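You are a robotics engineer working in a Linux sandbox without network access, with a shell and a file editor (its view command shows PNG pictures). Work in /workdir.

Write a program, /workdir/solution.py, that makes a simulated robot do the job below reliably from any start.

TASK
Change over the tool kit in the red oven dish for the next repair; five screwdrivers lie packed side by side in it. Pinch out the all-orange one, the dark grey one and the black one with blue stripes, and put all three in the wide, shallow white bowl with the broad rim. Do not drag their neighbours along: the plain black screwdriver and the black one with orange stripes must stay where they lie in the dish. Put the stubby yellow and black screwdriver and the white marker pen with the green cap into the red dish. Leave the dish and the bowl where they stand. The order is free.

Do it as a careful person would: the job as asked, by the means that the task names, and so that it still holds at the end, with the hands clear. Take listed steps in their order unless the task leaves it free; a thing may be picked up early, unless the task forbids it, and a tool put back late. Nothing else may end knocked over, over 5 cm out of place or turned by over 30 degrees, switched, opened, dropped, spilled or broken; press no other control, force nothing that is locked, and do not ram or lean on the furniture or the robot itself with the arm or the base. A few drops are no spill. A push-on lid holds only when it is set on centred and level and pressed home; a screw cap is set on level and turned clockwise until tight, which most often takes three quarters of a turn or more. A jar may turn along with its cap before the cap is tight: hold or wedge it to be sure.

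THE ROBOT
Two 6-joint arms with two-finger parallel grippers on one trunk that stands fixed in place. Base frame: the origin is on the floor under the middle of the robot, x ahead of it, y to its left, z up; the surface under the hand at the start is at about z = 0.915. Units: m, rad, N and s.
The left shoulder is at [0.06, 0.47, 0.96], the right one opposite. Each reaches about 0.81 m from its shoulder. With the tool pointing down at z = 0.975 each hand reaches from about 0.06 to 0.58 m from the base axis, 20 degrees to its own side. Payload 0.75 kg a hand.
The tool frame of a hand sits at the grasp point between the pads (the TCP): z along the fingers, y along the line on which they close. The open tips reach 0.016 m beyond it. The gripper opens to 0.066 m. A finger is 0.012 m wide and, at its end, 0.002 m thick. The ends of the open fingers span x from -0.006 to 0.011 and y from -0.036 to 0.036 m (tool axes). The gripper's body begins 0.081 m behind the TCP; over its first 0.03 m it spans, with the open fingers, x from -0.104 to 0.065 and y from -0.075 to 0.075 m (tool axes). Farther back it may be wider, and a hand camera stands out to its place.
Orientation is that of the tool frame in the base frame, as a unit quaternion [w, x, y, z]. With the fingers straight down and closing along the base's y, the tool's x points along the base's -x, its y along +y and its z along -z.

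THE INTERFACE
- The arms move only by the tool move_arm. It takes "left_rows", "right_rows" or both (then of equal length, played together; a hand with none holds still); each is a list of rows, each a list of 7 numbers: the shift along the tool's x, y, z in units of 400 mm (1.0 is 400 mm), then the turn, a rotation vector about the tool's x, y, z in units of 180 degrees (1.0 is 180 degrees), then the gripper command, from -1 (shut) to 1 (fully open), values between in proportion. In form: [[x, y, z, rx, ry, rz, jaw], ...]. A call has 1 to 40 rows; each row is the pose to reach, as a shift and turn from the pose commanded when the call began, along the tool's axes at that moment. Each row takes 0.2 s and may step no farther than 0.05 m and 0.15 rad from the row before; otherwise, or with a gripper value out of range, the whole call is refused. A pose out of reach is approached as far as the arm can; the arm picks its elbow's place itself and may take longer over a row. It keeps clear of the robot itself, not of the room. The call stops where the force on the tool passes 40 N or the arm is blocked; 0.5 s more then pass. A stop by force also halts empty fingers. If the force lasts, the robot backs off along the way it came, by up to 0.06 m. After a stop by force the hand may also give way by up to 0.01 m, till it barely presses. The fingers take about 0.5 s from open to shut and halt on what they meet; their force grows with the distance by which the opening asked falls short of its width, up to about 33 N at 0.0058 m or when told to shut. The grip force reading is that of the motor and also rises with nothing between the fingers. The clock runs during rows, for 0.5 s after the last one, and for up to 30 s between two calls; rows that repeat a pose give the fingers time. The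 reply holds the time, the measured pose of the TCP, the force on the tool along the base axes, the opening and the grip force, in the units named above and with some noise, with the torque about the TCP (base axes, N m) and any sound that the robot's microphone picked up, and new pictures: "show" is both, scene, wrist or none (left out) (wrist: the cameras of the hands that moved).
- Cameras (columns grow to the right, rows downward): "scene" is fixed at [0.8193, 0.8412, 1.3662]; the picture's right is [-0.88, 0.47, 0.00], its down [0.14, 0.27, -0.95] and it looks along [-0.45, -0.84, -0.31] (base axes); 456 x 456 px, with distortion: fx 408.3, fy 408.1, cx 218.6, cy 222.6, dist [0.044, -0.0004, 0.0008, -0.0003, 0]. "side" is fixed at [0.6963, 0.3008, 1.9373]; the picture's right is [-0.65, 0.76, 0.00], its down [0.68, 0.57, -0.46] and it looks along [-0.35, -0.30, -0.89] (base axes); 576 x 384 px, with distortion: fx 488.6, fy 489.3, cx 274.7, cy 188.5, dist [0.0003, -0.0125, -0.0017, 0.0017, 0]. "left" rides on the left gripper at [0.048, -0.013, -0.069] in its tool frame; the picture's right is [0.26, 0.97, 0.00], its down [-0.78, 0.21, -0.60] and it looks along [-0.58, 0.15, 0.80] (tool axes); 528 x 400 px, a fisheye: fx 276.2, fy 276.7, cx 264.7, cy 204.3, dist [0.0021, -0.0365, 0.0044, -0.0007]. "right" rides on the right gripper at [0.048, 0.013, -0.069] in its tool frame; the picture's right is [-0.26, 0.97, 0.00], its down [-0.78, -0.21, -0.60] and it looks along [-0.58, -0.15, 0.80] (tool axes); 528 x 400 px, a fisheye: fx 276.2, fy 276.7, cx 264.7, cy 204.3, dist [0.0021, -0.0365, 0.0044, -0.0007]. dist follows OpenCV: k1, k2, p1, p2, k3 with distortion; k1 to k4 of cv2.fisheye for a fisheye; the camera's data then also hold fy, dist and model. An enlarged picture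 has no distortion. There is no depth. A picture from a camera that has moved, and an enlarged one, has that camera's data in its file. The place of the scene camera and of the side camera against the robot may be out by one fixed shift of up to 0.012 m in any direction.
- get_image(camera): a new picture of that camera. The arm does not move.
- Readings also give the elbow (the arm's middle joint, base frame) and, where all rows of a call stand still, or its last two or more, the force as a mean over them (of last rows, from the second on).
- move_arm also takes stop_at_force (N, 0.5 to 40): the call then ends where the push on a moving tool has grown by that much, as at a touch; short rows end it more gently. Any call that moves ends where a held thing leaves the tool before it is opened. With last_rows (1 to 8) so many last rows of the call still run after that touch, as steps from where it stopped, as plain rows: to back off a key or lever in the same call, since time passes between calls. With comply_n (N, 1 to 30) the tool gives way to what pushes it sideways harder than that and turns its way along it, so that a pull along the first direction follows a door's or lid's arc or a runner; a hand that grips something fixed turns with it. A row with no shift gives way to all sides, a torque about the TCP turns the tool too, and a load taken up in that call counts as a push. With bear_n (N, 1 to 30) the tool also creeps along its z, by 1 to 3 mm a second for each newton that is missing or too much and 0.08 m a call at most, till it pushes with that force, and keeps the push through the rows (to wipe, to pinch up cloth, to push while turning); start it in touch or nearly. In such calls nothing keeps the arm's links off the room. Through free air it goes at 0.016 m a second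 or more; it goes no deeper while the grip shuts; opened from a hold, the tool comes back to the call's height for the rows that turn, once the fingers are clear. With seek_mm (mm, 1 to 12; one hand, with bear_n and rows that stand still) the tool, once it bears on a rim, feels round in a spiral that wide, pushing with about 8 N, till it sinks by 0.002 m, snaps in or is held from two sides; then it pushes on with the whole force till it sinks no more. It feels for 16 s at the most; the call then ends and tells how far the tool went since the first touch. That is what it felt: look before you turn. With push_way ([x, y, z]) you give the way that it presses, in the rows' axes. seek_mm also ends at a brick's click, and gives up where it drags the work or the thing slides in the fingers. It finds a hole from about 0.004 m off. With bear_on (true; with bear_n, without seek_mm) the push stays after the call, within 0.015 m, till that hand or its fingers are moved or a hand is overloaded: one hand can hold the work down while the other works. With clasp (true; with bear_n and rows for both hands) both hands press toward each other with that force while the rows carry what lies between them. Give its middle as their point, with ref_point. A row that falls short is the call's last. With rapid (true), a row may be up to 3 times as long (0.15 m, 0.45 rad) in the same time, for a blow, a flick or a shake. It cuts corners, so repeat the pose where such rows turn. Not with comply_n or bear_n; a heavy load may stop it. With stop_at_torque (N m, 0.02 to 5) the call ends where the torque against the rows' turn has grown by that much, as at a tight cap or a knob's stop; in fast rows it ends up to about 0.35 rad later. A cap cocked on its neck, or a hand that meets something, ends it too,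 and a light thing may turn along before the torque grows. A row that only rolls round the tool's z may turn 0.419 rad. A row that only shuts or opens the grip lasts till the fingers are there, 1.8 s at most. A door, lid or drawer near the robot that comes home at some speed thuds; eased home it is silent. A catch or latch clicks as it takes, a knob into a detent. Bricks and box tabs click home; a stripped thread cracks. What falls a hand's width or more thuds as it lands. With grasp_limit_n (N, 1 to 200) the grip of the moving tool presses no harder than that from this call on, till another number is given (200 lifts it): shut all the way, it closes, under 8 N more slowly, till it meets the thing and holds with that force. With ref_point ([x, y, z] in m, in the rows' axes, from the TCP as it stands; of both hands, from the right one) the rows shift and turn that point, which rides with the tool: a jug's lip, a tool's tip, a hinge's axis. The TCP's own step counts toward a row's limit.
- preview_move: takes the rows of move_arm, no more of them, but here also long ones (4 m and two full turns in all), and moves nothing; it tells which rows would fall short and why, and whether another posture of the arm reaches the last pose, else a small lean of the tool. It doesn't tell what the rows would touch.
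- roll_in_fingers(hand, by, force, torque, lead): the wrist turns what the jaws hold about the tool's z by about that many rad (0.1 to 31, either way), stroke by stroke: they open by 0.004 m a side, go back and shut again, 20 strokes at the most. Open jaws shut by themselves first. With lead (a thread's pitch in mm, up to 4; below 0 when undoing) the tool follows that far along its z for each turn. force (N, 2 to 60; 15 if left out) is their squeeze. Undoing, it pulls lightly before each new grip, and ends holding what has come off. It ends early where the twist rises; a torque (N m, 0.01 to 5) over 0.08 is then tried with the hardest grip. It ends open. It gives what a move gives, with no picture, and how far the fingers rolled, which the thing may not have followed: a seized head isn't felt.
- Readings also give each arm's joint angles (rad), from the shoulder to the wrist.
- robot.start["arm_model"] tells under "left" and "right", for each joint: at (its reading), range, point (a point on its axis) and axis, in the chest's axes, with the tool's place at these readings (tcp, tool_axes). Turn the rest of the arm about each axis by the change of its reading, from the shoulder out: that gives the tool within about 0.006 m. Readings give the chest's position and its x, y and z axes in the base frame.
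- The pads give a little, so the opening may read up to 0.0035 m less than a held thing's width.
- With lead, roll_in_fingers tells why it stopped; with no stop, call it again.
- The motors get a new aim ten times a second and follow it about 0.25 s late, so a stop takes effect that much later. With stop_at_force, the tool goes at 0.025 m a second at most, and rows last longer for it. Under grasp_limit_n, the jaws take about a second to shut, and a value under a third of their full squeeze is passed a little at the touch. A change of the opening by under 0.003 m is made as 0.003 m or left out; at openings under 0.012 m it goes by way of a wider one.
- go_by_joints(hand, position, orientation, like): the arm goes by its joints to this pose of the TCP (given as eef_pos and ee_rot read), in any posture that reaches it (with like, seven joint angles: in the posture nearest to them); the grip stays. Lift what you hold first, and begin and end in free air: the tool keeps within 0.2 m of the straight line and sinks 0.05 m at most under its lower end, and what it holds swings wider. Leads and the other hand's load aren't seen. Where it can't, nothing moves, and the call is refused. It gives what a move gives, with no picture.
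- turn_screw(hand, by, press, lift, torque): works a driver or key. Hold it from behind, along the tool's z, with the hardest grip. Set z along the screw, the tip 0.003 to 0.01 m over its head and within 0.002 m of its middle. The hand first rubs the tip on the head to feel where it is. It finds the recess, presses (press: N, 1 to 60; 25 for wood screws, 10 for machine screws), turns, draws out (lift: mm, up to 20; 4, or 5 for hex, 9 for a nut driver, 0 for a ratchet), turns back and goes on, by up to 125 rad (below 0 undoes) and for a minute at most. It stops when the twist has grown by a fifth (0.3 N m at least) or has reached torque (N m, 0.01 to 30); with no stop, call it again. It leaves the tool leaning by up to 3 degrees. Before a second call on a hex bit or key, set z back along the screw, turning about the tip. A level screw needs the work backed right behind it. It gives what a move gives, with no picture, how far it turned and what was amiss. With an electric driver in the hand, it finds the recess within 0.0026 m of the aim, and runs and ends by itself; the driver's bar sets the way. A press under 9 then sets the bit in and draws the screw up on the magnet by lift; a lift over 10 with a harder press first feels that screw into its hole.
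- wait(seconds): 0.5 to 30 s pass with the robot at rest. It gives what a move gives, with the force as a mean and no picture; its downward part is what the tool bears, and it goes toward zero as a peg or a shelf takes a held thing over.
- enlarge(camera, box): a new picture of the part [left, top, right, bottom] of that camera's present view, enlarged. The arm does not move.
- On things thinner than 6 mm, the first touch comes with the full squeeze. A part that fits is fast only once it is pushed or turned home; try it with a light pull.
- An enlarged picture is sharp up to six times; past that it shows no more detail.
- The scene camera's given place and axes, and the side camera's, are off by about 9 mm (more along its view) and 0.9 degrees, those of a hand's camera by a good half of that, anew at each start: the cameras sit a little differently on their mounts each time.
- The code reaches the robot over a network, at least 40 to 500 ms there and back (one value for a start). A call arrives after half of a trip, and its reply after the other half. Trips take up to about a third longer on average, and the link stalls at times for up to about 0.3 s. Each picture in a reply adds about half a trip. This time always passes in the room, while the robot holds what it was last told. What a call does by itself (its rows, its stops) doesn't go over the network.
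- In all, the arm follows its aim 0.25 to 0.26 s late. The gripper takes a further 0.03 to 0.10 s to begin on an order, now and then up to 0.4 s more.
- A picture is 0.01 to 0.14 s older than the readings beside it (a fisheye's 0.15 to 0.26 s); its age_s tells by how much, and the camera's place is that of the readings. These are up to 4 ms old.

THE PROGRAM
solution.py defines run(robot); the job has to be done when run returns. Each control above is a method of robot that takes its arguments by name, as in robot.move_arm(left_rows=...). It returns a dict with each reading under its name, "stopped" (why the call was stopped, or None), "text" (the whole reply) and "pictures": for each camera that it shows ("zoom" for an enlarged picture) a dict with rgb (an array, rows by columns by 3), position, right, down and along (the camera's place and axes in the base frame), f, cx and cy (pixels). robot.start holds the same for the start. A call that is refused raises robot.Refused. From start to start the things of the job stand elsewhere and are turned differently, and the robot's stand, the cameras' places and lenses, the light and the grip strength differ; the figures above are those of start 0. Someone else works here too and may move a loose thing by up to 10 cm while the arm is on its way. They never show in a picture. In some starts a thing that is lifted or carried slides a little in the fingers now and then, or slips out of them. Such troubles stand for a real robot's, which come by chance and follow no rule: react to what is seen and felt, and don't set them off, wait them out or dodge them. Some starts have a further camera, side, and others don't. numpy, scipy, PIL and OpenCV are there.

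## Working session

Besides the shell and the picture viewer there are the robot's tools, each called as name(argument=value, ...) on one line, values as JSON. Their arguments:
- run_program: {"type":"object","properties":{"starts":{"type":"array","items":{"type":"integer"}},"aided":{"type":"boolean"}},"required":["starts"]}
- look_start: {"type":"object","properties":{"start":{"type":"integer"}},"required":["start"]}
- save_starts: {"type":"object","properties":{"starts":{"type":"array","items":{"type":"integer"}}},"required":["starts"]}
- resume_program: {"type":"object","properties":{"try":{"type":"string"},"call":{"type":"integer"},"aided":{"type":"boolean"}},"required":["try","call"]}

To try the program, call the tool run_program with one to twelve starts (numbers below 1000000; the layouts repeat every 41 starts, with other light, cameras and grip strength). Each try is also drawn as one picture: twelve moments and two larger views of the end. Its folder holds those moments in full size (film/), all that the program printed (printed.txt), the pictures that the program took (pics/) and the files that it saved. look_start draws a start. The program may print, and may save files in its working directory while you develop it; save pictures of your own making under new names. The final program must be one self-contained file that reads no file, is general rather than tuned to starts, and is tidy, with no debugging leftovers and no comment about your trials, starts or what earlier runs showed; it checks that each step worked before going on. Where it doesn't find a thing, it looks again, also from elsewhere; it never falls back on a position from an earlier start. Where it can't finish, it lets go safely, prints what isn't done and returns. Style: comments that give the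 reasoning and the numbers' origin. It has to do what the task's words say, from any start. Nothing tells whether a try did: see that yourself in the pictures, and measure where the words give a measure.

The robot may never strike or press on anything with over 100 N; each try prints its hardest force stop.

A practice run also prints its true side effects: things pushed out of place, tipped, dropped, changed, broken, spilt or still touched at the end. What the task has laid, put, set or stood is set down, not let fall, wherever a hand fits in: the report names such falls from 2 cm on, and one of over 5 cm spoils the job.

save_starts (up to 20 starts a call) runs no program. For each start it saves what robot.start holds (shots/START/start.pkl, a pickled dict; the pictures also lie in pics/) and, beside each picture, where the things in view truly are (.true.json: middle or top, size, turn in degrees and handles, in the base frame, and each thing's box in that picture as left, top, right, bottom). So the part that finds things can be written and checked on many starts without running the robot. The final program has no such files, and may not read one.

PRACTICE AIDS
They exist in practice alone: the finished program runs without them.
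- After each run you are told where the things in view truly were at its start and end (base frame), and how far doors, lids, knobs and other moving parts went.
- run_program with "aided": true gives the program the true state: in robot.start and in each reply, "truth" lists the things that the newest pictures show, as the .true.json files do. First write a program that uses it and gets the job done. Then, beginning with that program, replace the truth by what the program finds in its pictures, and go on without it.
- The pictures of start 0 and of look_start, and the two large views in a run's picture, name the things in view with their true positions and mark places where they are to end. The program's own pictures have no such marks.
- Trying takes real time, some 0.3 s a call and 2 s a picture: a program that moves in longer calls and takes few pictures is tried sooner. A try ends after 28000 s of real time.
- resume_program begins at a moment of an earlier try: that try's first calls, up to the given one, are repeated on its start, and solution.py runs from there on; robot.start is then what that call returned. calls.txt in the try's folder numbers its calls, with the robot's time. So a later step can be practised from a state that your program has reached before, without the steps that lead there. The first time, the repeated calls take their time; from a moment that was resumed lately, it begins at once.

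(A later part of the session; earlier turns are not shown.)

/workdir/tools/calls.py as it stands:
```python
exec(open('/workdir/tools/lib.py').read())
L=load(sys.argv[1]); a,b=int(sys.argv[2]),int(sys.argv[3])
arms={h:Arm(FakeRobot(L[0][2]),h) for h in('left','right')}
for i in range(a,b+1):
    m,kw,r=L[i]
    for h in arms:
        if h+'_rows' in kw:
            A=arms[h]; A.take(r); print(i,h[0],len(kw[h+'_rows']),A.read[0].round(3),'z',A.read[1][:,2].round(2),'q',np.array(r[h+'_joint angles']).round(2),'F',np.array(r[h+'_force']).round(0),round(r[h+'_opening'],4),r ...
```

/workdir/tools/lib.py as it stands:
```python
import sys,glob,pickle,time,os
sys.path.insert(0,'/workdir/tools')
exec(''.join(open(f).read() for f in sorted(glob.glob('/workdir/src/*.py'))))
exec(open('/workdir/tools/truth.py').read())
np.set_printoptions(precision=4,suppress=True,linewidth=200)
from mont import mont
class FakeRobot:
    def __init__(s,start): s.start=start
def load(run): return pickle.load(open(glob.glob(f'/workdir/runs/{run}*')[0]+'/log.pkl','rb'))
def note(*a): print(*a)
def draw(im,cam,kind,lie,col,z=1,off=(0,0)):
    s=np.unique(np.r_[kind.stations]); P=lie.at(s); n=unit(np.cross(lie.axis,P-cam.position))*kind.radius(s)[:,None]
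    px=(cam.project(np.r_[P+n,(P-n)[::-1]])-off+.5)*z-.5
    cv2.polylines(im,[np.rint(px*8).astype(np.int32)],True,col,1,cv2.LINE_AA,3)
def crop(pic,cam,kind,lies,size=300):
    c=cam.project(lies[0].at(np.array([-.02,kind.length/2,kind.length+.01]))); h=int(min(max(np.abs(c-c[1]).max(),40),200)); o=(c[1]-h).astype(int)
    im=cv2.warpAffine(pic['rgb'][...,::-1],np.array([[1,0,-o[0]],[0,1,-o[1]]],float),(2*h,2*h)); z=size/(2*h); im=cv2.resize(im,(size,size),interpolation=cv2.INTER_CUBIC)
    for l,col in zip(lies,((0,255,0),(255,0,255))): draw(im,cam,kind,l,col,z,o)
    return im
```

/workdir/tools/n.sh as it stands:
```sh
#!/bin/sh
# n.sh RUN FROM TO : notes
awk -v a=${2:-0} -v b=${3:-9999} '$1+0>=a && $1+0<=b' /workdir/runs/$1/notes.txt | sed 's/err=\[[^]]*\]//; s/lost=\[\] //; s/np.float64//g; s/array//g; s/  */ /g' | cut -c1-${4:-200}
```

```bash
cd /workdir && for r in 26 108 112; do echo "--- $r"; tools/n.sh 015_start$r | grep "SETBACK\|plan\|STOP\|inhand\|HELD" | sed 's/look.*HELD/HELD/' | uniq -c | cut -c4-130 | head -42; done; echo; tools/n.sh 015_start37 105 | cut -c1-150 | head -40
```

```text
--- 26
   1  2 == plan blue left 18.4440 9.3252 [-0.98 0. -0.17] [0.118 0. 0.031] [ 0.39 0.23 -0.89]
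   1  15 HELD[ 1 1 -4] slope -5 tilt 49
   1  15 inhand 0.3222 0.0000 [-1.5 0. -0.3]
   1  24 == plan grey left 18.8380 13.5619 [-1. 0. -0.09] [0.113 0. 0.02 ] [-0.01 0.2 -0.98]
   1  26 SETBACK the left hand did not get to its place
   1  26 == plan grey left 18.8380 13.5619 [-1. 0. -0.09] [0.113 0. 0.02 ] [-0.01 0.2 -0.98]
   1  28 SETBACK the left hand did not get to its place
   1  28 == plan grey left 18.8380 13.5619 [-1. 0. -0.09] [0.113 0. 0.02 ] [-0.01 0.2 -0.98]
   1  30 SETBACK the left hand did not get to its place
   1  30 == plan grey left 18.8380 13.5619 [-1. 0. -0.09] [0.113 0. 0.02 ] [-0.01 0.2 -0.98]
   1  33 SETBACK the left hand did not get to its place
   1  33 == plan grey left 18.8380 13.5619 [-1. 0. -0.09] [0.113 0. 0.02 ] [-0.01 0.2 -0.98]
   1  35 SETBACK the left hand did not get to its place
   1  35 == plan grey left 18.8380 13.5619 [-1. 0. -0.09] [0.113 0. 0.02 ] [-0.01 0.2 -0.98]
   1  37 SETBACK the left hand did not get to its place
   1  37 == plan grey left 18.8380 13.5619 [-1. 0. -0.09] [0.113 0. 0.02 ] [-0.01 0.2 -0.98]
   1  39 SETBACK the left hand did not get to its place
   1  39 == plan orange left 13.9475 8.0759 [-0.97 0. -0.26] [0.099 0. 0.037] [-0.02 0.33 -0.94]
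   1  41 SETBACK the left hand did not get to its place
   1  41 == plan orange left 13.9475 8.0759 [-0.97 0. -0.26] [0.099 0. 0.037] [-0.02 0.33 -0.94]
   1  44 SETBACK the left hand did not get to its place
   1  44 == plan orange left 13.9475 8.0759 [-0.97 0. -0.26] [0.099 0. 0.037] [-0.02 0.33 -0.94]
   1  46 SETBACK the left hand did not get to its place
   1  46 == plan orange left 13.9475 8.0759 [-0.97 0. -0.26] [0.099 0. 0.037] [-0.02 0.33 -0.94]
   1  48 SETBACK the left hand did not get to its place
   1  48 == plan orange left 13.9475 8.0759 [-0.97 0. -0.26] [0.099 0. 0.037] [-0.02 0.33 -0.94]
   1  51 SETBACK the left hand did not get to its place
   1  51 == plan orange left 13.9475 8.0759 [-0.97 0. -0.26] [0.099 0. 0.037] [-0.02 0.33 -0.94]
   1  53 SETBACK the left hand did not get to its place
   1  53 == plan orange left 13.9475 8.0759 [-0.97 0. -0.26] [0.099 0. 0.037] [-0.02 0.33 -0.94]
   1  55 SETBACK the left hand did not get to its place
   1  57 == plan stubby right 0.7988 7.8566 [-0.82 0. -0.57] [0.021 0. 0.019] [ 0.6 -0.3 -0.74]
   1  72 STOP move_arm stopped in row 4 (right hand): the held thing left the tool; the commanded pose is now the measured one
   1  72 SETBACK the stubby screwdriver slipped out
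   1  75 == plan stubby right 0.5756 14.6499 [-1. 0. 0.] [0.025 0. 0.011] [ 0.42 0.07 -0.9 ]
   1  88 HELD[-2 0 4] slope -5 tilt 76
   1  88 inhand 0.7705 0.0000 [0. 0. 1.]
   1  98 == plan pen left 6.0935 1.1657 [ 1. -0. 0.09] [-0.064 0. 0.004] [-0.08 0.02 -1. ]
   1 116 HELD[ 4 -1 0] slope -5 tilt 9
   1 116 inhand 0.4680 -2.2918 [-2.1 0. -1. ]
   1 124 == plan grey left 15.5188 17.0186 [-0.98 0. -0.17] [0.112 0. 0.027] [ 0.2 0.25 -0.95]
   1 127 SETBACK the left hand did not get to its place
--- 108
   1  4 == plan blue left 15.9744 9.1445 [-0.98 0. -0.17] [0.118 0. 0.031] [ 0.4 0.22 -0.89]
   1  17 HELD[ 1 -1 1] slope -4 tilt 92
   1  17 inhand 0.4219 -0.5730 [-0.2 0. 1.1]
   1  26 == plan grey left 15.4112 9.3611 [-0.98 0. -0.17] [0.112 0. 0.03 ] [ 0.02 0.26 -0.97]
   1  29 SETBACK the left hand did not get to its place
   1  29 == plan grey left 15.4112 9.3611 [-0.98 0. -0.17] [0.112 0. 0.03 ] [ 0.02 0.26 -0.97]
   1  31 SETBACK the left hand did not get to its place
   1  31 == plan grey left 15.4112 9.3611 [-0.98 0. -0.17] [0.112 0. 0.03 ] [ 0.02 0.26 -0.97]
   1  33 SETBACK the left hand did not get to its place
   1  33 == plan grey left 15.4112 9.3611 [-0.98 0. -0.17] [0.112 0. 0.03 ] [ 0.02 0.26 -0.97]
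   1  35 SETBACK the left hand did not get to its place
   1  35 == plan grey left 15.4112 9.3611 [-0.98 0. -0.17] [0.112 0. 0.03 ] [ 0.02 0.26 -0.97]
   1  37 SETBACK the left hand did not get to its place
   1  37 == plan grey left 15.4112 9.3611 [-0.98 0. -0.17] [0.112 0. 0.03 ] [ 0.02 0.26 -0.97]
   1  39 SETBACK the left hand did not get to its place
   1  39 == plan grey left 15.4112 9.3611 [-0.98 0. -0.17] [0.112 0. 0.03 ] [ 0.02 0.26 -0.97]
   1  41 SETBACK the left hand did not get to its place
   1  41 == plan orange left 13.9333 7.3480 [-0.97 0. -0.26] [0.099 0. 0.037] [ 0.2 0.31 -0.93]
   1  43 SETBACK the left hand did not get to its place
   1  43 == plan orange left 13.9333 7.3480 [-0.97 0. -0.26] [0.099 0. 0.037] [ 0.2 0.31 -0.93]
   1  46 SETBACK the left hand did not get to its place
   1  46 == plan orange left 13.9333 7.3480 [-0.97 0. -0.26] [0.099 0. 0.037] [ 0.2 0.31 -0.93]
   1  48 SETBACK the left hand did not get to its place
   1  48 == plan orange left 13.9333 7.3480 [-0.97 0. -0.26] [0.099 0. 0.037] [ 0.2 0.31 -0.93]
   1  50 SETBACK the left hand did not get to its place
   1  50 == plan orange left 13.9333 7.3480 [-0.97 0. -0.26] [0.099 0. 0.037] [ 0.2 0.31 -0.93]
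   1  53 STOP move_arm stopped in row 10 (left hand): the force on the tool passed its limit at 40 N (the readings are from aft
   1  68 HELD[-1 -3 4] slope -2 tilt 18
   1  68 inhand 0.4237 -4.5837 [-1.2 0. 9.1]
   1  84 == plan stubby right 0.4000 8.1717 [-0.94 0. -0.34] [0.023 0. 0.018] [ 0.54 -0.09 -0.84]
   1  96 HELD[-2 0 -5] slope -8 tilt 14
   1  96 inhand 0.7327 -1.7189 [1.1 0. 1.1]
   1 111 == plan pen left 6.7908 1.1429 [ 1. -0. 0.] [-0.064 0. 0.01 ] [ 0. 0. -1.]
   1 124 HELD[ 3 -2 3] slope -0 tilt 11
   1 124 inhand 0.7203 1.7189 [-0.4 0. 2.1]
   1 132 == plan grey left 15.6681 19.7565 [-0.98 0. -0.17] [0.112 0. 0.027] [ 0.09 0.26 -0.96]
   1 134 SETBACK the left hand did not get to its place
   1 134 == plan grey left 15.6681 19.7565 [-0.98 0. -0.17] [0.112 0. 0.027] [ 0.09 0.26 -0.96]
   1 136 SETBACK the left hand did not get to its place
   1 136 == plan grey left 15.6681 19.7565 [-0.98 0. -0.17] [0.112 0. 0.027] [ 0.09 0.26 -0.96]
   1 138 SETBACK the left hand did not get to its place
   1 138 == plan grey left 15.6681 19.7565 [-0.98 0. -0.17] [0.112 0. 0.027] [ 0.09 0.26 -0.96]
--- 112
   1  4 == plan blue left 12.6243 9.1443 [-1. 0. -0.09] [0.119 0. 0.021] [ 0.3 0.16 -0.94]
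   1  19 HELD[ 2 6 -4] slope 4 tilt 19
   1  19 inhand 0.3739 -1.1459 [-3.2 0. 1. ]
   1  27 == plan grey left 8.9437 7.6794 [-0.98 0. -0.17] [0.112 0. 0.03 ] [ 0.1 0.27 -0.96]
   1  29 SETBACK the left hand did not get to its place
   1  29 == plan grey left 8.9437 7.6794 [-0.98 0. -0.17] [0.112 0. 0.03 ] [ 0.1 0.27 -0.96]
   1  31 SETBACK the left hand did not get to its place
   1  31 == plan grey left 8.9437 7.6794 [-0.98 0. -0.17] [0.112 0. 0.03 ] [ 0.1 0.27 -0.96]
   1  34 SETBACK the left hand did not get to its place
   1  34 == plan grey left 8.9437 7.6794 [-0.98 0. -0.17] [0.112 0. 0.03 ] [ 0.1 0.27 -0.96]
   1  36 SETBACK the left hand did not get to its place
   1  36 == plan grey left 8.9437 7.6794 [-0.98 0. -0.17] [0.112 0. 0.03 ] [ 0.1 0.27 -0.96]
   1  38 SETBACK the left hand did not get to its place
   1  38 == plan grey left 8.9437 7.6794 [-0.98 0. -0.17] [0.112 0. 0.03 ] [ 0.1 0.27 -0.96]
   1  40 SETBACK the left hand did not get to its place
   1  40 == plan grey left 8.9437 7.6794 [-0.98 0. -0.17] [0.112 0. 0.03 ] [ 0.1 0.27 -0.96]
   1  42 SETBACK the left hand did not get to its place
   1  42 == plan orange left 9.1712 5.8796 [ 0.87 -0. 0.5 ] [-0.082 0. -0.037] [-0. -0.43 -0.9 ]
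   1  51 SETBACK the fingers missed the all-orange screwdriver
   1  56 == plan orange left 7.2093 6.6206 [-0.97 0. -0.26] [0.099 0. 0.037] [ 0.1 0.32 -0.94]
   1  58 SETBACK the left hand did not get to its place
   1  58 == plan orange left 7.2093 6.6206 [-0.97 0. -0.26] [0.099 0. 0.037] [ 0.1 0.32 -0.94]
   1  60 SETBACK the left hand did not get to its place
   1  60 == plan orange left 7.2093 6.6206 [-0.97 0. -0.26] [0.099 0. 0.037] [ 0.1 0.32 -0.94]
   1  62 SETBACK the left hand did not get to its place
   1  62 == plan orange left 7.2093 6.6206 [-0.97 0. -0.26] [0.099 0. 0.037] [ 0.1 0.32 -0.94]
   1  64 SETBACK the left hand did not get to its place
   1  64 == plan orange left 7.2093 6.6206 [-0.97 0. -0.26] [0.099 0. 0.037] [ 0.1 0.32 -0.94]
   1  66 SETBACK the left hand did not get to its place
   1  66 == plan orange left 7.2093 6.6206 [-0.97 0. -0.26] [0.099 0. 0.037] [ 0.1 0.32 -0.94]
   1  68 SETBACK the left hand did not get to its place
   1  68 == plan stubby right 0.4000 0.4612 [ 0.94 -0. 0.34] [-0.016 0. -0. ] [ 0.24 0.05 -0.97]
   1  88 HELD[2 3 0] slope -7 tilt 9
   1  88 inhand 0.6002 1.7189 [ 1.1 -0. -0. ]
   1  97 == plan pen left 7.4591 1.1771 [ 0.98 -0. 0.17] [-0.063 0. -0.002] [ 0.14 0.12 -0.98]
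   1 115 HELD[-3 1 -1] slope 4 tilt 5
   1 115 inhand 0.6737 0.0000 [-2.3 0. 1.6]
   1 125 == plan grey left 11.4984 20.3567 [-1. 0. -0.09] [0.113 0. 0.017] [ 0.26 0.24 -0.93]
   1 127 SETBACK the left hand did not get to its place
   1 127 == plan grey left 11.4984 20.3567 [-1. 0. -0.09] [0.113 0. 0.017] [ 0.26 0.24 -0.93]
   1 130 SETBACK the left hand did not get to its place
   1 130 == plan grey left 11.4984 20.3567 [-1. 0. -0.09] [0.113 0. 0.017] [ 0.26 0.24 -0.93]

105 SETBACK the left hand did not get to its place
105 == plan pen left 6.3948 2.3159 [ 0.87 -0. 0.5 ] [-0.055 0. -0.023] [-0.41 0.27 -0.87]
108 SETBACK the left hand did not get to its place
108 == plan pen left 6.3948 2.3159 [ 0.87 -0. 0.5 ] [-0.055 0. -0.023] [-0.41 0.27 -0.87]
111 SETBACK the left hand did not get to its place
111 == plan pen left 6.3948 2.3159 [ 0.87 -0. 0.5 ] [-0.055 0. -0.023] [-0.41 0.27 -0.87]
114 SETBACK the left hand did not get to its place
114 == plan pen left 6.3948 2.3159 [ 0.87 -0. 0.5 ] [-0.055 0. -0.023] [-0.41 0.27 -0.87]
117 SETBACK the left hand did not get to its place
117 == plan pen left 6.3948 2.3159 [ 0.87 -0. 0.5 ] [-0.055 0. -0.023] [-0.41 0.27 -0.87]
120 SETBACK the left hand did not get to its place
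120 == plan pen left 6.3948 2.3159 [ 0.87 -0. 0.5 ] [-0.055 0. -0.023] [-0.41 0.27 -0.87]
123 SETBACK the left hand did not get to its place
123 == plan pen left 6.3948 2.3159 [ 0.87 -0. 0.5 ] [-0.055 0. -0.023] [-0.41 0.27 -0.87]
126 SETBACK the left hand did not get to its place
126 == plan pen left 6.3948 2.3159 [ 0.87 -0. 0.5 ] [-0.055 0. -0.023] [-0.41 0.27 -0.87]
129 SETBACK the left hand did not get to its place
129 == plan pen left 6.3948 2.3159 [ 0.87 -0. 0.5 ] [-0.055 0. -0.023] [-0.41 0.27 -0.87]
132 SETBACK the left hand did not get to its place
132 == plan pen left 6.3948 2.3159 [ 0.87 -0. 0.5 ] [-0.055 0. -0.023] [-0.41 0.27 -0.87]
135 SETBACK the left hand did not get to its place
135 == plan pen left 6.3948 2.3159 [ 0.87 -0. 0.5 ] [-0.055 0. -0.023] [-0.41 0.27 -0.87]
138 SETBACK the left hand did not get to its place
138 == plan pen left 6.3948 2.3159 [ 0.87 -0. 0.5 ] [-0.055 0. -0.023] [-0.41 0.27 -0.87]
141 SETBACK the left hand did not get to its place
145 Traceback (most recent call last):
145 cpu 60.4724
```

```bash
cd /workdir && python tools/calls.py 015_start26 23 28 | cut -c1-170; python tools/calls.py 015_start37 100 106 | cut -c1-170; python tools/calls.py 015_start108 51 55 | cut -c1-170; tools/n.sh 015_start37 92 103 140; tools/n.sh 015_start26 57 75 140; python - <<'EOF'
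import pickle
L=pickle.load(open('/workdir/runs/015_start26/log.pkl','rb'))
for j in L[0][2]['arm_model']['left']['range']: print(j,end=' ')
print(L[26][2]['text'][:300])
EOF
```

```text
23 l 2 [0.567 0.15  1.06 ] z [ 0.53 -0.34 -0.77] q [ 0.56  0.4   0.    1.16  0.01  0.89 -0.03] F [ 18. -13.   5.] 0.0661  []
24 l 1 [0.566 0.15  1.06 ] z [ 0.53 -0.34 -0.77] q [ 0.56  0.4   0.    1.16  0.01  0.89 -0.03] F [ 18. -12.   4.] 0.0661  []
25 l 12 [0.367 0.068 1.046] z [ 0.01  0.2  -0.98] q [ 0.96  0.86  0.    0.26 -0.15  2.17 -0.64] F [-6. 10. -2.] 0.0661  []
26 l 1 [0.366 0.069 1.042] z [-0.01  0.2  -0.98] q [ 0.96  0.87  0.    0.25 -0.13  2.19 -0.64] F [-4.  6.  0.] 0.0661  []
27 l 1 [0.369 0.07  1.039] z [-0.01  0.21 -0.98] q [ 0.96  0.89  0.    0.22 -0.15  2.2  -0.64] F [-3.  4.  1.] 0.0661  []
28 l 1 [0.368 0.069 1.039] z [-0.01  0.21 -0.98] q [ 0.96  0.89  0.    0.22 -0.13  2.2  -0.64] F [-2.  4.  2.] 0.0661  []
100 l 7 [0.368 0.23  0.992] z [-0.4   0.31 -0.87] q [0.66 0.48 0.   1.2  0.   1.99 0.1 ] F [ 6. -3.  6.] 0.066  []
101 l 10 [0.398 0.221 0.998] z [-0.42  0.29 -0.86] q [0.63 0.62 0.   0.96 0.01 2.1  0.04] F [ 16. -12.   5.] 0.066  []
102 l 7 [0.39  0.221 0.998] z [-0.41  0.3  -0.86] q [0.64 0.58 0.   1.01 0.01 2.08 0.05] F [ 24. -16.   4.] 0.066  []
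103 l 2 [0.37  0.228 1.05 ] z [-0.39  0.29 -0.88] q [0.66 0.48 0.   1.01 0.01 2.16 0.06] F [ 1.  1. -8.] 0.066  []
104 l 8 [0.392 0.228 1.011] z [-0.42  0.29 -0.86] q [0.62 0.57 0.   1.   0.01 2.11 0.04] F [ 19. -13.   6.] 0.066  []
105 l 8 [0.39  0.224 1.001] z [-0.41  0.29 -0.86] q [0.64 0.57 0.   1.02 0.01 2.08 0.04] F [ 22. -16.   4.] 0.066  []
106 l 2 [0.373 0.23  1.047] z [-0.39  0.28 -0.88] q [0.65 0.48 0.   1.02 0.01 2.14 0.05] F [ 2. -0. -7.] 0.066  []
51 l 1 [0.268 0.087 1.012] z [ 0.11  0.31 -0.94] q [ 1.18  0.44  0.    1.14 -0.23  1.81 -0.38] F [  8. -19.   5.] 0.0659  []
52 l 2 [0.274 0.079 1.015] z [ 0.2   0.15 -0.97] q [ 1.18  0.34  0.    1.29 -0.24  1.58 -0.39] F [  8. -18.   3.] 0.0659  []
53 l 10 [0.304 0.101 0.998] z [ 0.23  0.19 -0.95] q [ 1.12  0.34  0.    1.35 -0.3   1.53 -0.48] F [-6. 12. -6.] 0.0659 stopped in row 10 (left hand): the force on the too
54 l 11 [0.324 0.038 1.04 ] z [ 0.2   0.32 -0.92] q [ 1.15  0.88  0.    0.27 -0.4   2.17 -0.62] F [-3. 11. -2.] 0.0659  ['stops so far: 1, the hardest at 40 N']
55 l 1 [0.324 0.038 1.04 ] z [ 0.2   0.32 -0.92] q [ 1.15  0.89  0.    0.26 -0.4   2.18 -0.62] F [-3. 11. -1.] 0.0659  ['stops so far: 1, the hardest at 40 N']
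 96 look r z=1.110 bowl[0 0] strip 0.86[-1 5 -6] grey 0.56[ -3 -34 16] black 0.67[-3 2 -7] stubby 0.86[-1 -1 1]
 96 seek r z=1.110 bowl[0 0] strip 0.86[-1 5 -6] grey 0.56[ -3 -34 16] black 0.67[-3 2 -7] stubby 0.87[-1 3 -1]
 96 == plan pen left 6.3948 2.3159 [ 0.87 -0. 0.5 ] [-0.055 0. -0.023] [-0.41 0.27 -0.87]
102 SETBACK the left hand did not get to its place
102 == plan pen left 6.3948 2.3159 [ 0.87 -0. 0.5 ] [-0.055 0. -0.023] [-0.41 0.27 -0.87]
 57 look l z=1.134 lost=['stubby'] bowl[ 1 -1] blue 0.95[ 2 0 -2]
 57 seek l z=1.134 bowl[ 1 -1] blue 0.95[ 2 0 -2] stubby 0.91[ 4 2 -4]
 57 == plan stubby right 0.7988 7.8566 [-0.82 0. -0.57] [0.021 0. 0.019] [ 0.6 -0.3 -0.74]
 61 look r z=1.152 bowl[ 1 -1] strip 0.63[ 0 2 -3] orange 0.59[-1 0 -2] grey 0.53[ 1 1 -4] black 0.71[ 6 -6 -2] stubby 0.91[-1 5 -3]
 63 look r z=1.047 bowl[ 1 -1] stubby 0.96[ 0 5 -5]
 63 seek r z=1.047 bowl[ 1 -1] stubby 0.96[ 0 5 -5]
 63 again True 17.9966 [ 2.2 1.9 -1.6]
 67 look r z=0.962 bowl[ 1 -1] stubby 0.91[-2 2 -7]
 67 again True 21.8026 [-3.6 1.6 -1.4]
 69 at grasp [ 2.2 -0.4 5.6]
 70 shut 0.0281 0.0320 20.9000
 72 STOP move_arm stopped in row 4 (right hand): the held thing left the tool; the commanded pose is now the measured one
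 72 SETBACK the stubby screwdriver slipped out
 75 look r z=1.108 lost=['stubby'] bowl[ 1 -1]
 75 seek r z=1.108 bowl[ 1 -1] stubby 0.96[-1 0 -1]
 75 == plan stubby right 0.5756 14.6499 [-1. 0. 0.] [0.025 0. 0.011] [ 0.42 0.07 -0.9 ]
[-3.05433, 3.05433] [-1.81514, 1.22173] [0.0, 0.0] [0.03491, 3.10669] [-3.05433, 3.05433] [-1.8326, 2.19911] [-3.05433, 3.05433] time_s: 69.8
left_eef_pos: [0.3665, 0.0694, 1.042]
left_ee_rot: [-0.074, 0.69, 0.717, 0.07]
left_force: [-4.2, 5.7, 0.0]
left_wrist_torque: [-0.2, -0.26, 0.04]
left_opening: 0.0661
left_grip_force: 0.0
left_joint angles: [0.96, 0.874, 0.0, 0.246, -0.134, 2.192, -0.642]
left_elbow: [0.214, 0.25, 1.10
```

```bash
cd /workdir && ls && wc -l src/*.py tools/* && cat src/a_head.py src/b_view.py
```

```text
__pycache__
pics
runs
shots
solution.py
src
start0
tools
view
   140 src/a_head.py
   135 src/b_view.py
   181 src/d_arm.py
   263 src/e_plan.py
   340 src/f_find.py
   237 src/g_scene.py
   248 src/h_job.py
    34 tools/base.py
     5 tools/build.sh
     8 tools/calls.py
    43 tools/cam.py
    30 tools/devlog.py
    22 tools/e1.py
    39 tools/e2.py
    22 tools/e3.py
    27 tools/ev1.py
    10 tools/ev1v.py
    22 tools/ev2.py
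    18 tools/ev2v.py
    30 tools/ev3.py
     9 tools/ev3v.py
    64 tools/fing.py
    23 tools/kin.py
    19 tools/lib.py
    36 tools/mkdata.py
    11 tools/mont.py
     3 tools/n.sh
    14 tools/plan_test.py
    26 tools/replay.py
    40 tools/rim.py
    10 tools/s2.py
    10 tools/show.py
    13 tools/summ.py
    98 tools/t1.py
    13 tools/t2.py
    13 tools/t3.py
    10 tools/truth.py
    26 tools/watch.py
  2292 total
"""Change over the tool kit in the red oven dish."""
from copy import copy
from dataclasses import dataclass

import cv2
import numpy as np
from scipy.interpolate import interp1d
from scipy.spatial import ConvexHull
from scipy.spatial.transform import Rotation, Slerp

# ----------------------------------------------------------------------------------------------
# The things.  All sizes (m) are the things' own, measured on enlarged pictures of them.
# ----------------------------------------------------------------------------------------------

TOP = 0.915                         # the work top, as the robot's description gives it
DISH_HALF = np.array([0.1463, 0.1063])      # inner edge of the red rim: half length, half width
DISH_CORNER = 0.032                 # corner radius of that edge
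DISH_RIM = TOP + 0.060
DISH_FLOOR = TOP + 0.006
BOWL_RADIUS = 0.114
BOWL_RIM = TOP + 0.045
BOWL_PROFILE = ([0.049, 0.082, BOWL_RADIUS], [TOP + 0.008, TOP + 0.0405, BOWL_RIM])  # radius, z


@dataclass(frozen=True)
class Kind:
    """A round, long thing.  Stations run along its axis from the butt (0) to the tip."""
    name: str
    paint: str          # colour of the handle, or of the pen's cap
    mark: str           # colour of the ribs, or of the pen's plug
    stations: tuple
    radii: tuple
    balance: float      # station of the centre of mass
    grips: tuple        # (station, cost) of the places where it can be pinched

    @property
    def length(self):
        return self.stations[-1]

    def radius(self, station):
        return np.interp(station, self.stations, self.radii)


# The handles lie 4 to 6 mm apart, but the shafts 30 mm: just ahead of the collar the fingers touch
# no neighbour.  Places on the handle are second best.  All are given as shares of its length.
LONG_GRIPS = ((1.16, 0), (0.76, 4), (0.48, 5), (0.22, 5))


def screwdriver(name, paint, mark, length, handle, radius, grips=LONG_GRIPS):
    # All handles have one outline: butt, ribbed grip, waist and collar; then comes the shaft.
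    along = handle * np.array([0, 0.10, 0.55, 0.78, 0.90, 1.0])
    across = radius * np.array([0.65, 1, 1, 0.68, 0.85, 0.5])
    return Kind(name, paint, mark, (*along, handle + 1e-4, length), (*across, 0.0026, 0.0026),
                0.35 * handle + 0.16 * length, tuple((handle * at, cost) for at, cost in grips))


ORANGE = screwdriver("all-orange screwdriver", "orange", "orange", 0.140, 0.085, 0.014)
GREY = screwdriver("dark grey screwdriver", "dark", None, 0.170, 0.095, 0.015)
BLUE = screwdriver("black screwdriver with blue stripes", "dark", "blue", 0.200, 0.100, 0.016)
BLACK = screwdriver("plain black screwdriver", "dark", None, 0.170, 0.095, 0.015)
STRIPED = screwdriver("black screwdriver with orange stripes", "dark", "orange", 0.195, 0.100, 0.014)
STUBBY = screwdriver("stubby screwdriver", "yellow", "dim", 0.090, 0.055, 0.016,
                     ((0.38, 0), (1.28, 4)))
PEN = Kind("marker pen", "green", "green", (0, 0.0865, 0.0885, 0.135),
           (0.0085, 0.0085, 0.009, 0.009), 0.070, ((0.068, 0), (0.048, 2), (0.028, 5)))

TO_BOWL = (BLUE, GREY, ORANGE)      # the longest first, while the bowl is still empty
TO_DISH = (STUBBY, PEN)
TO_STAY = (BLACK, STRIPED)


@dataclass
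class Lie:
    """How a thing lies: the middle of its butt end, and the unit vector from there to its tip."""
    butt: np.ndarray
    axis: np.ndarray

    def at(self, station):
        return self.butt + np.multiply.outer(station, self.axis)


# ----------------------------------------------------------------------------------------------
# Geometry
# ----------------------------------------------------------------------------------------------

UP = np.array([0.0, 0.0, 1.0])
DOWNWARD = np.diag([-1.0, 1.0, -1.0])       # the tool's axes with the fingers straight down


def unit(v):
    return v / (np.linalg.norm(v, axis=-1, keepdims=True) + 1e-12)


def ramp(x, zero, one):
    return np.clip((x - zero) / (one - zero), 0, 1)


def wrap(angle):
    return (angle + np.pi) % (2 * np.pi) - np.pi


def turn(rotvec):
    return Rotation.from_rotvec(rotvec).as_matrix()


def rotvec(matrix):
    return Rotation.from_matrix(matrix).as_rotvec()


def euler(order, *angles):
    return Rotation.from_euler(order, np.stack(np.broadcast_arrays(*angles), -1)).as_matrix()


def direction(heading, slope=0.0):
    heading, slope = np.broadcast_arrays(heading, slope)
    return np.stack([np.cos(heading) * np.cos(slope), np.sin(heading) * np.cos(slope),
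                     np.sin(slope)], -1)


def heading_of(v):
    return np.arctan2(v[..., 1], v[..., 0])


def grid(*axes):
    """Every combination of the values, as one flat array for each axis."""
    return [a.ravel() for a in np.meshgrid(*axes, indexing="ij")]


def in_dish_axes(dish, xy):
    """Points along and across the dish, which stands at dish = (x, y, heading)."""
    c, s = np.cos(dish[2]), np.sin(dish[2])
    return (xy[..., :2] - dish[:2]) @ np.array([[c, -s], [s, c]])


def outside_rim(dish, xy):
    """Distance of points from the inner edge of the dish's rim; below 0 inside."""
    q = np.abs(in_dish_axes(dish, xy)) - DISH_HALF + DISH_CORNER
    return np.linalg.norm(np.maximum(q, 0), axis=-1) + np.minimum(q.max(-1), 0) - DISH_CORNER


# ----------------------------------------------------------------------------------------------
# Pictures
# ----------------------------------------------------------------------------------------------

class Camera:
    """A hand camera's fisheye lens at some pose; the columns of axes are right, down and along."""

    def __init__(self, picture, position, axes):
        self.picture, self.position, self.axes = picture, position, axes
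        self.focal = np.array([picture["f"], picture["fy"]])
        self.centre = np.array([picture["cx"], picture["cy"]])

    def moved(self, rotation, shift, pivot):
        return Camera(self.picture, pivot + shift + rotation @ (self.position - pivot),
                      rotation @ self.axes)

    def project(self, points):
        q = (points - self.position) @ self.axes
        off_axis = np.hypot(q[..., 0], q[..., 1]) + 1e-9
        angle = np.arctan2(off_axis, q[..., 2])
        bent = angle * np.polyval([*self.picture["dist"][3::-1], 1], np.minimum(angle, 1.3) ** 2)
        return q[..., :2] * (bent / off_axis)[..., None] * self.focal + self.centre


def sample(image, pixels):
    """The image at these pixels (..., n, 2); NaN outside it."""
    flat = pixels.reshape(-1, pixels.shape[-2], 2).astype(np.float32)
    values = cv2.remap(image, flat[..., 0], flat[..., 1], cv2.INTER_LINEAR, borderValue=[np.nan] * 4)
    return values.reshape(pixels.shape[:-1] + image.shape[2:])


def find_edges(image, pixels, normals, reach, contrast):
    """Search along each normal for where the image falls.  Returns the places and which are real."""
    steps = np.arange(-reach - 1, reach + 1.01, 0.5)
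    profile = sample(image, pixels[:, None] + steps[:, None] * normals[:, None])
    fall = np.nan_to_num(profile[:, :-4] - profile[:, 4:]) / contrast
    steps = steps[2:-2]
    inner = fall[:, 1:-1]
    peak = (inner >= fall[:, :-2]) & (inner > fall[:, 2:]) & (inner > 1)
    # Of several edges the stronger one wins, and of two good ones the nearer.
    worth = np.log(np.maximum(inner, 1)) - 0.8 * np.abs(steps[1:-1]) / reach
    best = np.where(peak, worth, -9).argmax(1) + 1
    a, b, c = (fall[np.arange(len(best)), best + k] for k in (-1, 0, 1))
    offset = steps[best] + 0.25 * (a - c) / np.minimum(a - 2 * b + c, -1e-6)
    return pixels + np.clip(offset, -reach, reach)[:, None] * normals, peak.any(1)


def fit_outline(trace, image, contrast, start, prior, covariance, reaches):
    """Fit parameters so that an outline lies on the image's edges, held by a Gaussian prior.

    trace(x) gives two arrays of pixels: the outline's points, and for each a point a little
    farther along it, with the inside on the right.  Each reach (px) is one search for the edges.
    Returns the parameters, their covariance and the share of the points that lie on an edge.
    """
    x, held = start.copy(), np.linalg.inv(covariance)
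    for reach in reaches:
        pixels, ahead = trace(x)
        normals = unit(ahead - pixels) @ np.array([[0.0, -1.0], [1.0, 0.0]])
        edges, real = find_edges(image, pixels, normals, reach, contrast)
        miss = ((pixels - edges) * normals).sum(1)
        slopes = np.stack([((trace(x + 1e-5 * e)[0] - pixels) * normals).sum(1)
                           for e in np.eye(len(x))], 1) / 1e-5
        for _ in range(4):
            # Neighbouring points err together, so each counts as if it were 1.5 px unsure.
            weight = real / (1 + (3 * miss / reach) ** 2) ** 2 / max(1.5, reach / 2) ** 2
            information = held + slopes.T @ (weight[:, None] * slopes)
            step = np.linalg.solve(information, held @ (prior - x) - slopes.T @ (weight * miss))
            x, miss = x + step, miss + slopes @ step
    return x, np.linalg.inv(information), (real & (np.abs(miss) < 1.2)).mean()


# One finger's hull in the tool's axes, y counted outward from the opening: four corners of the
# tip, four at the knuckle.  Fitted to the outlines of the fingers in the hand cameras' pictures.
FINGER = np.array([[0.0086, 0, 0.016], [0.0086, 0.0018, 0.016],
                   [-0.0013, 0, 0.016], [-0.0013, 0.0018, 0.016],
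                   [0.019, 0.0049, -0.035], [0.019, 0.0229, -0.035],
                   [-0.019, 0.0049, -0.035], [-0.012, 0.0229, -0.035]])
PADS = np.array([0.0037, 0, 0.007])     # the middle of where the pads meet a thing

# Corners of the hand (tool axes), measured on enlarged pictures of it: the rail and its back
# plate, the camera on the near side and the bracket on the far side.
HAND = np.array(
    [(x, y, z) for x, z in ((-0.015, -0.069), (0.022, -0.069), (-0.024, -0.09), (0.034, -0.09))
     for y in np.linspace(-0.075, 0.075, 11)]
    + [(x, y, z) for x, z in ((0.046, -0.076), (0.058, -0.067), (0.067, -0.079),
                              (-0.058, -0.11), (-0.098, -0.093), (-0.107, -0.116))
       for y in np.linspace(-0.024, 0.024, 5)])
KNUCKLE = np.array([(x, y, -0.044) for x in (-0.022, -0.005, 0.013, 0.03) for y in (0.005, 0.028)])


def fingers(points, opening):
    """Points of one finger, placed on both; for several openings, one set for each."""
    one = points + np.multiply.outer(opening, [[0, 0.5, 0]])
    return np.concatenate([one, one * [1, -1, 1]], -2)


def finger_outline(camera, opening):
    """Points on the fingers' straight edges as this camera (in the tool's axes) sees them."""
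    points, ahead = [], []
    for corners in np.split(fingers(FINGER, opening), 2):
        q = (corners - camera.position) @ camera.axes
        hull = cv2.convexHull((1000 * q[:, :2] / q[:, 2:]).astype(np.float32), returnPoints=False)
        for a, b in zip(hull[:, 0], np.roll(hull[:, 0], -1)):
            if min(a, b) < 4:
                count = int(np.linalg.norm(corners[b] - corners[a]) / 0.0012) + 1
                share = (np.arange(count)[:, None] + 0.5) / count
                points.append(corners[a] + share * (corners[b] - corners[a]))
                ahead.append(points[-1] + 0.001 * unit(corners[b] - corners[a]))
    return np.concatenate(points), np.concatenate(ahead)


def dish_rim(dish):
    """Points round the inner edge of the dish's rim, clockwise from above."""
    straight = DISH_HALF - DISH_CORNER
    arc = np.linspace(0, np.pi / 2, 11)
    quarter = np.concatenate([
        np.c_[np.full(14, DISH_HALF[0]), np.linspace(0.003, straight[1], 14, endpoint=False)],
        straight + DISH_CORNER * direction(arc)[:, :2],
        np.c_[np.linspace(0.003, straight[0], 22, endpoint=False)[::-1], np.full(22, DISH_HALF[1])]])
    half = np.concatenate([quarter, (quarter * [-1, 1])[::-1]])
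    ring = np.concatenate([half, -half])[::-1]
    c, s = np.cos(dish[2]), np.sin(dish[2])
    return np.c_[dish[:2] + ring @ np.array([[c, s], [-s, c]]), np.full(len(ring), DISH_RIM)]


def bowl_rim(bowl):
    """Points round the outer edge of the bowl, clockwise from above."""
    return np.r_[bowl, BOWL_RIM] + BOWL_RADIUS * direction(-np.arange(120) * np.pi / 60)


def ring_trace(camera, ring):
    pixels = camera.project(ring)
    return pixels, pixels + np.roll(pixels, -1, 0) - np.roll(pixels, 1, 0)
```

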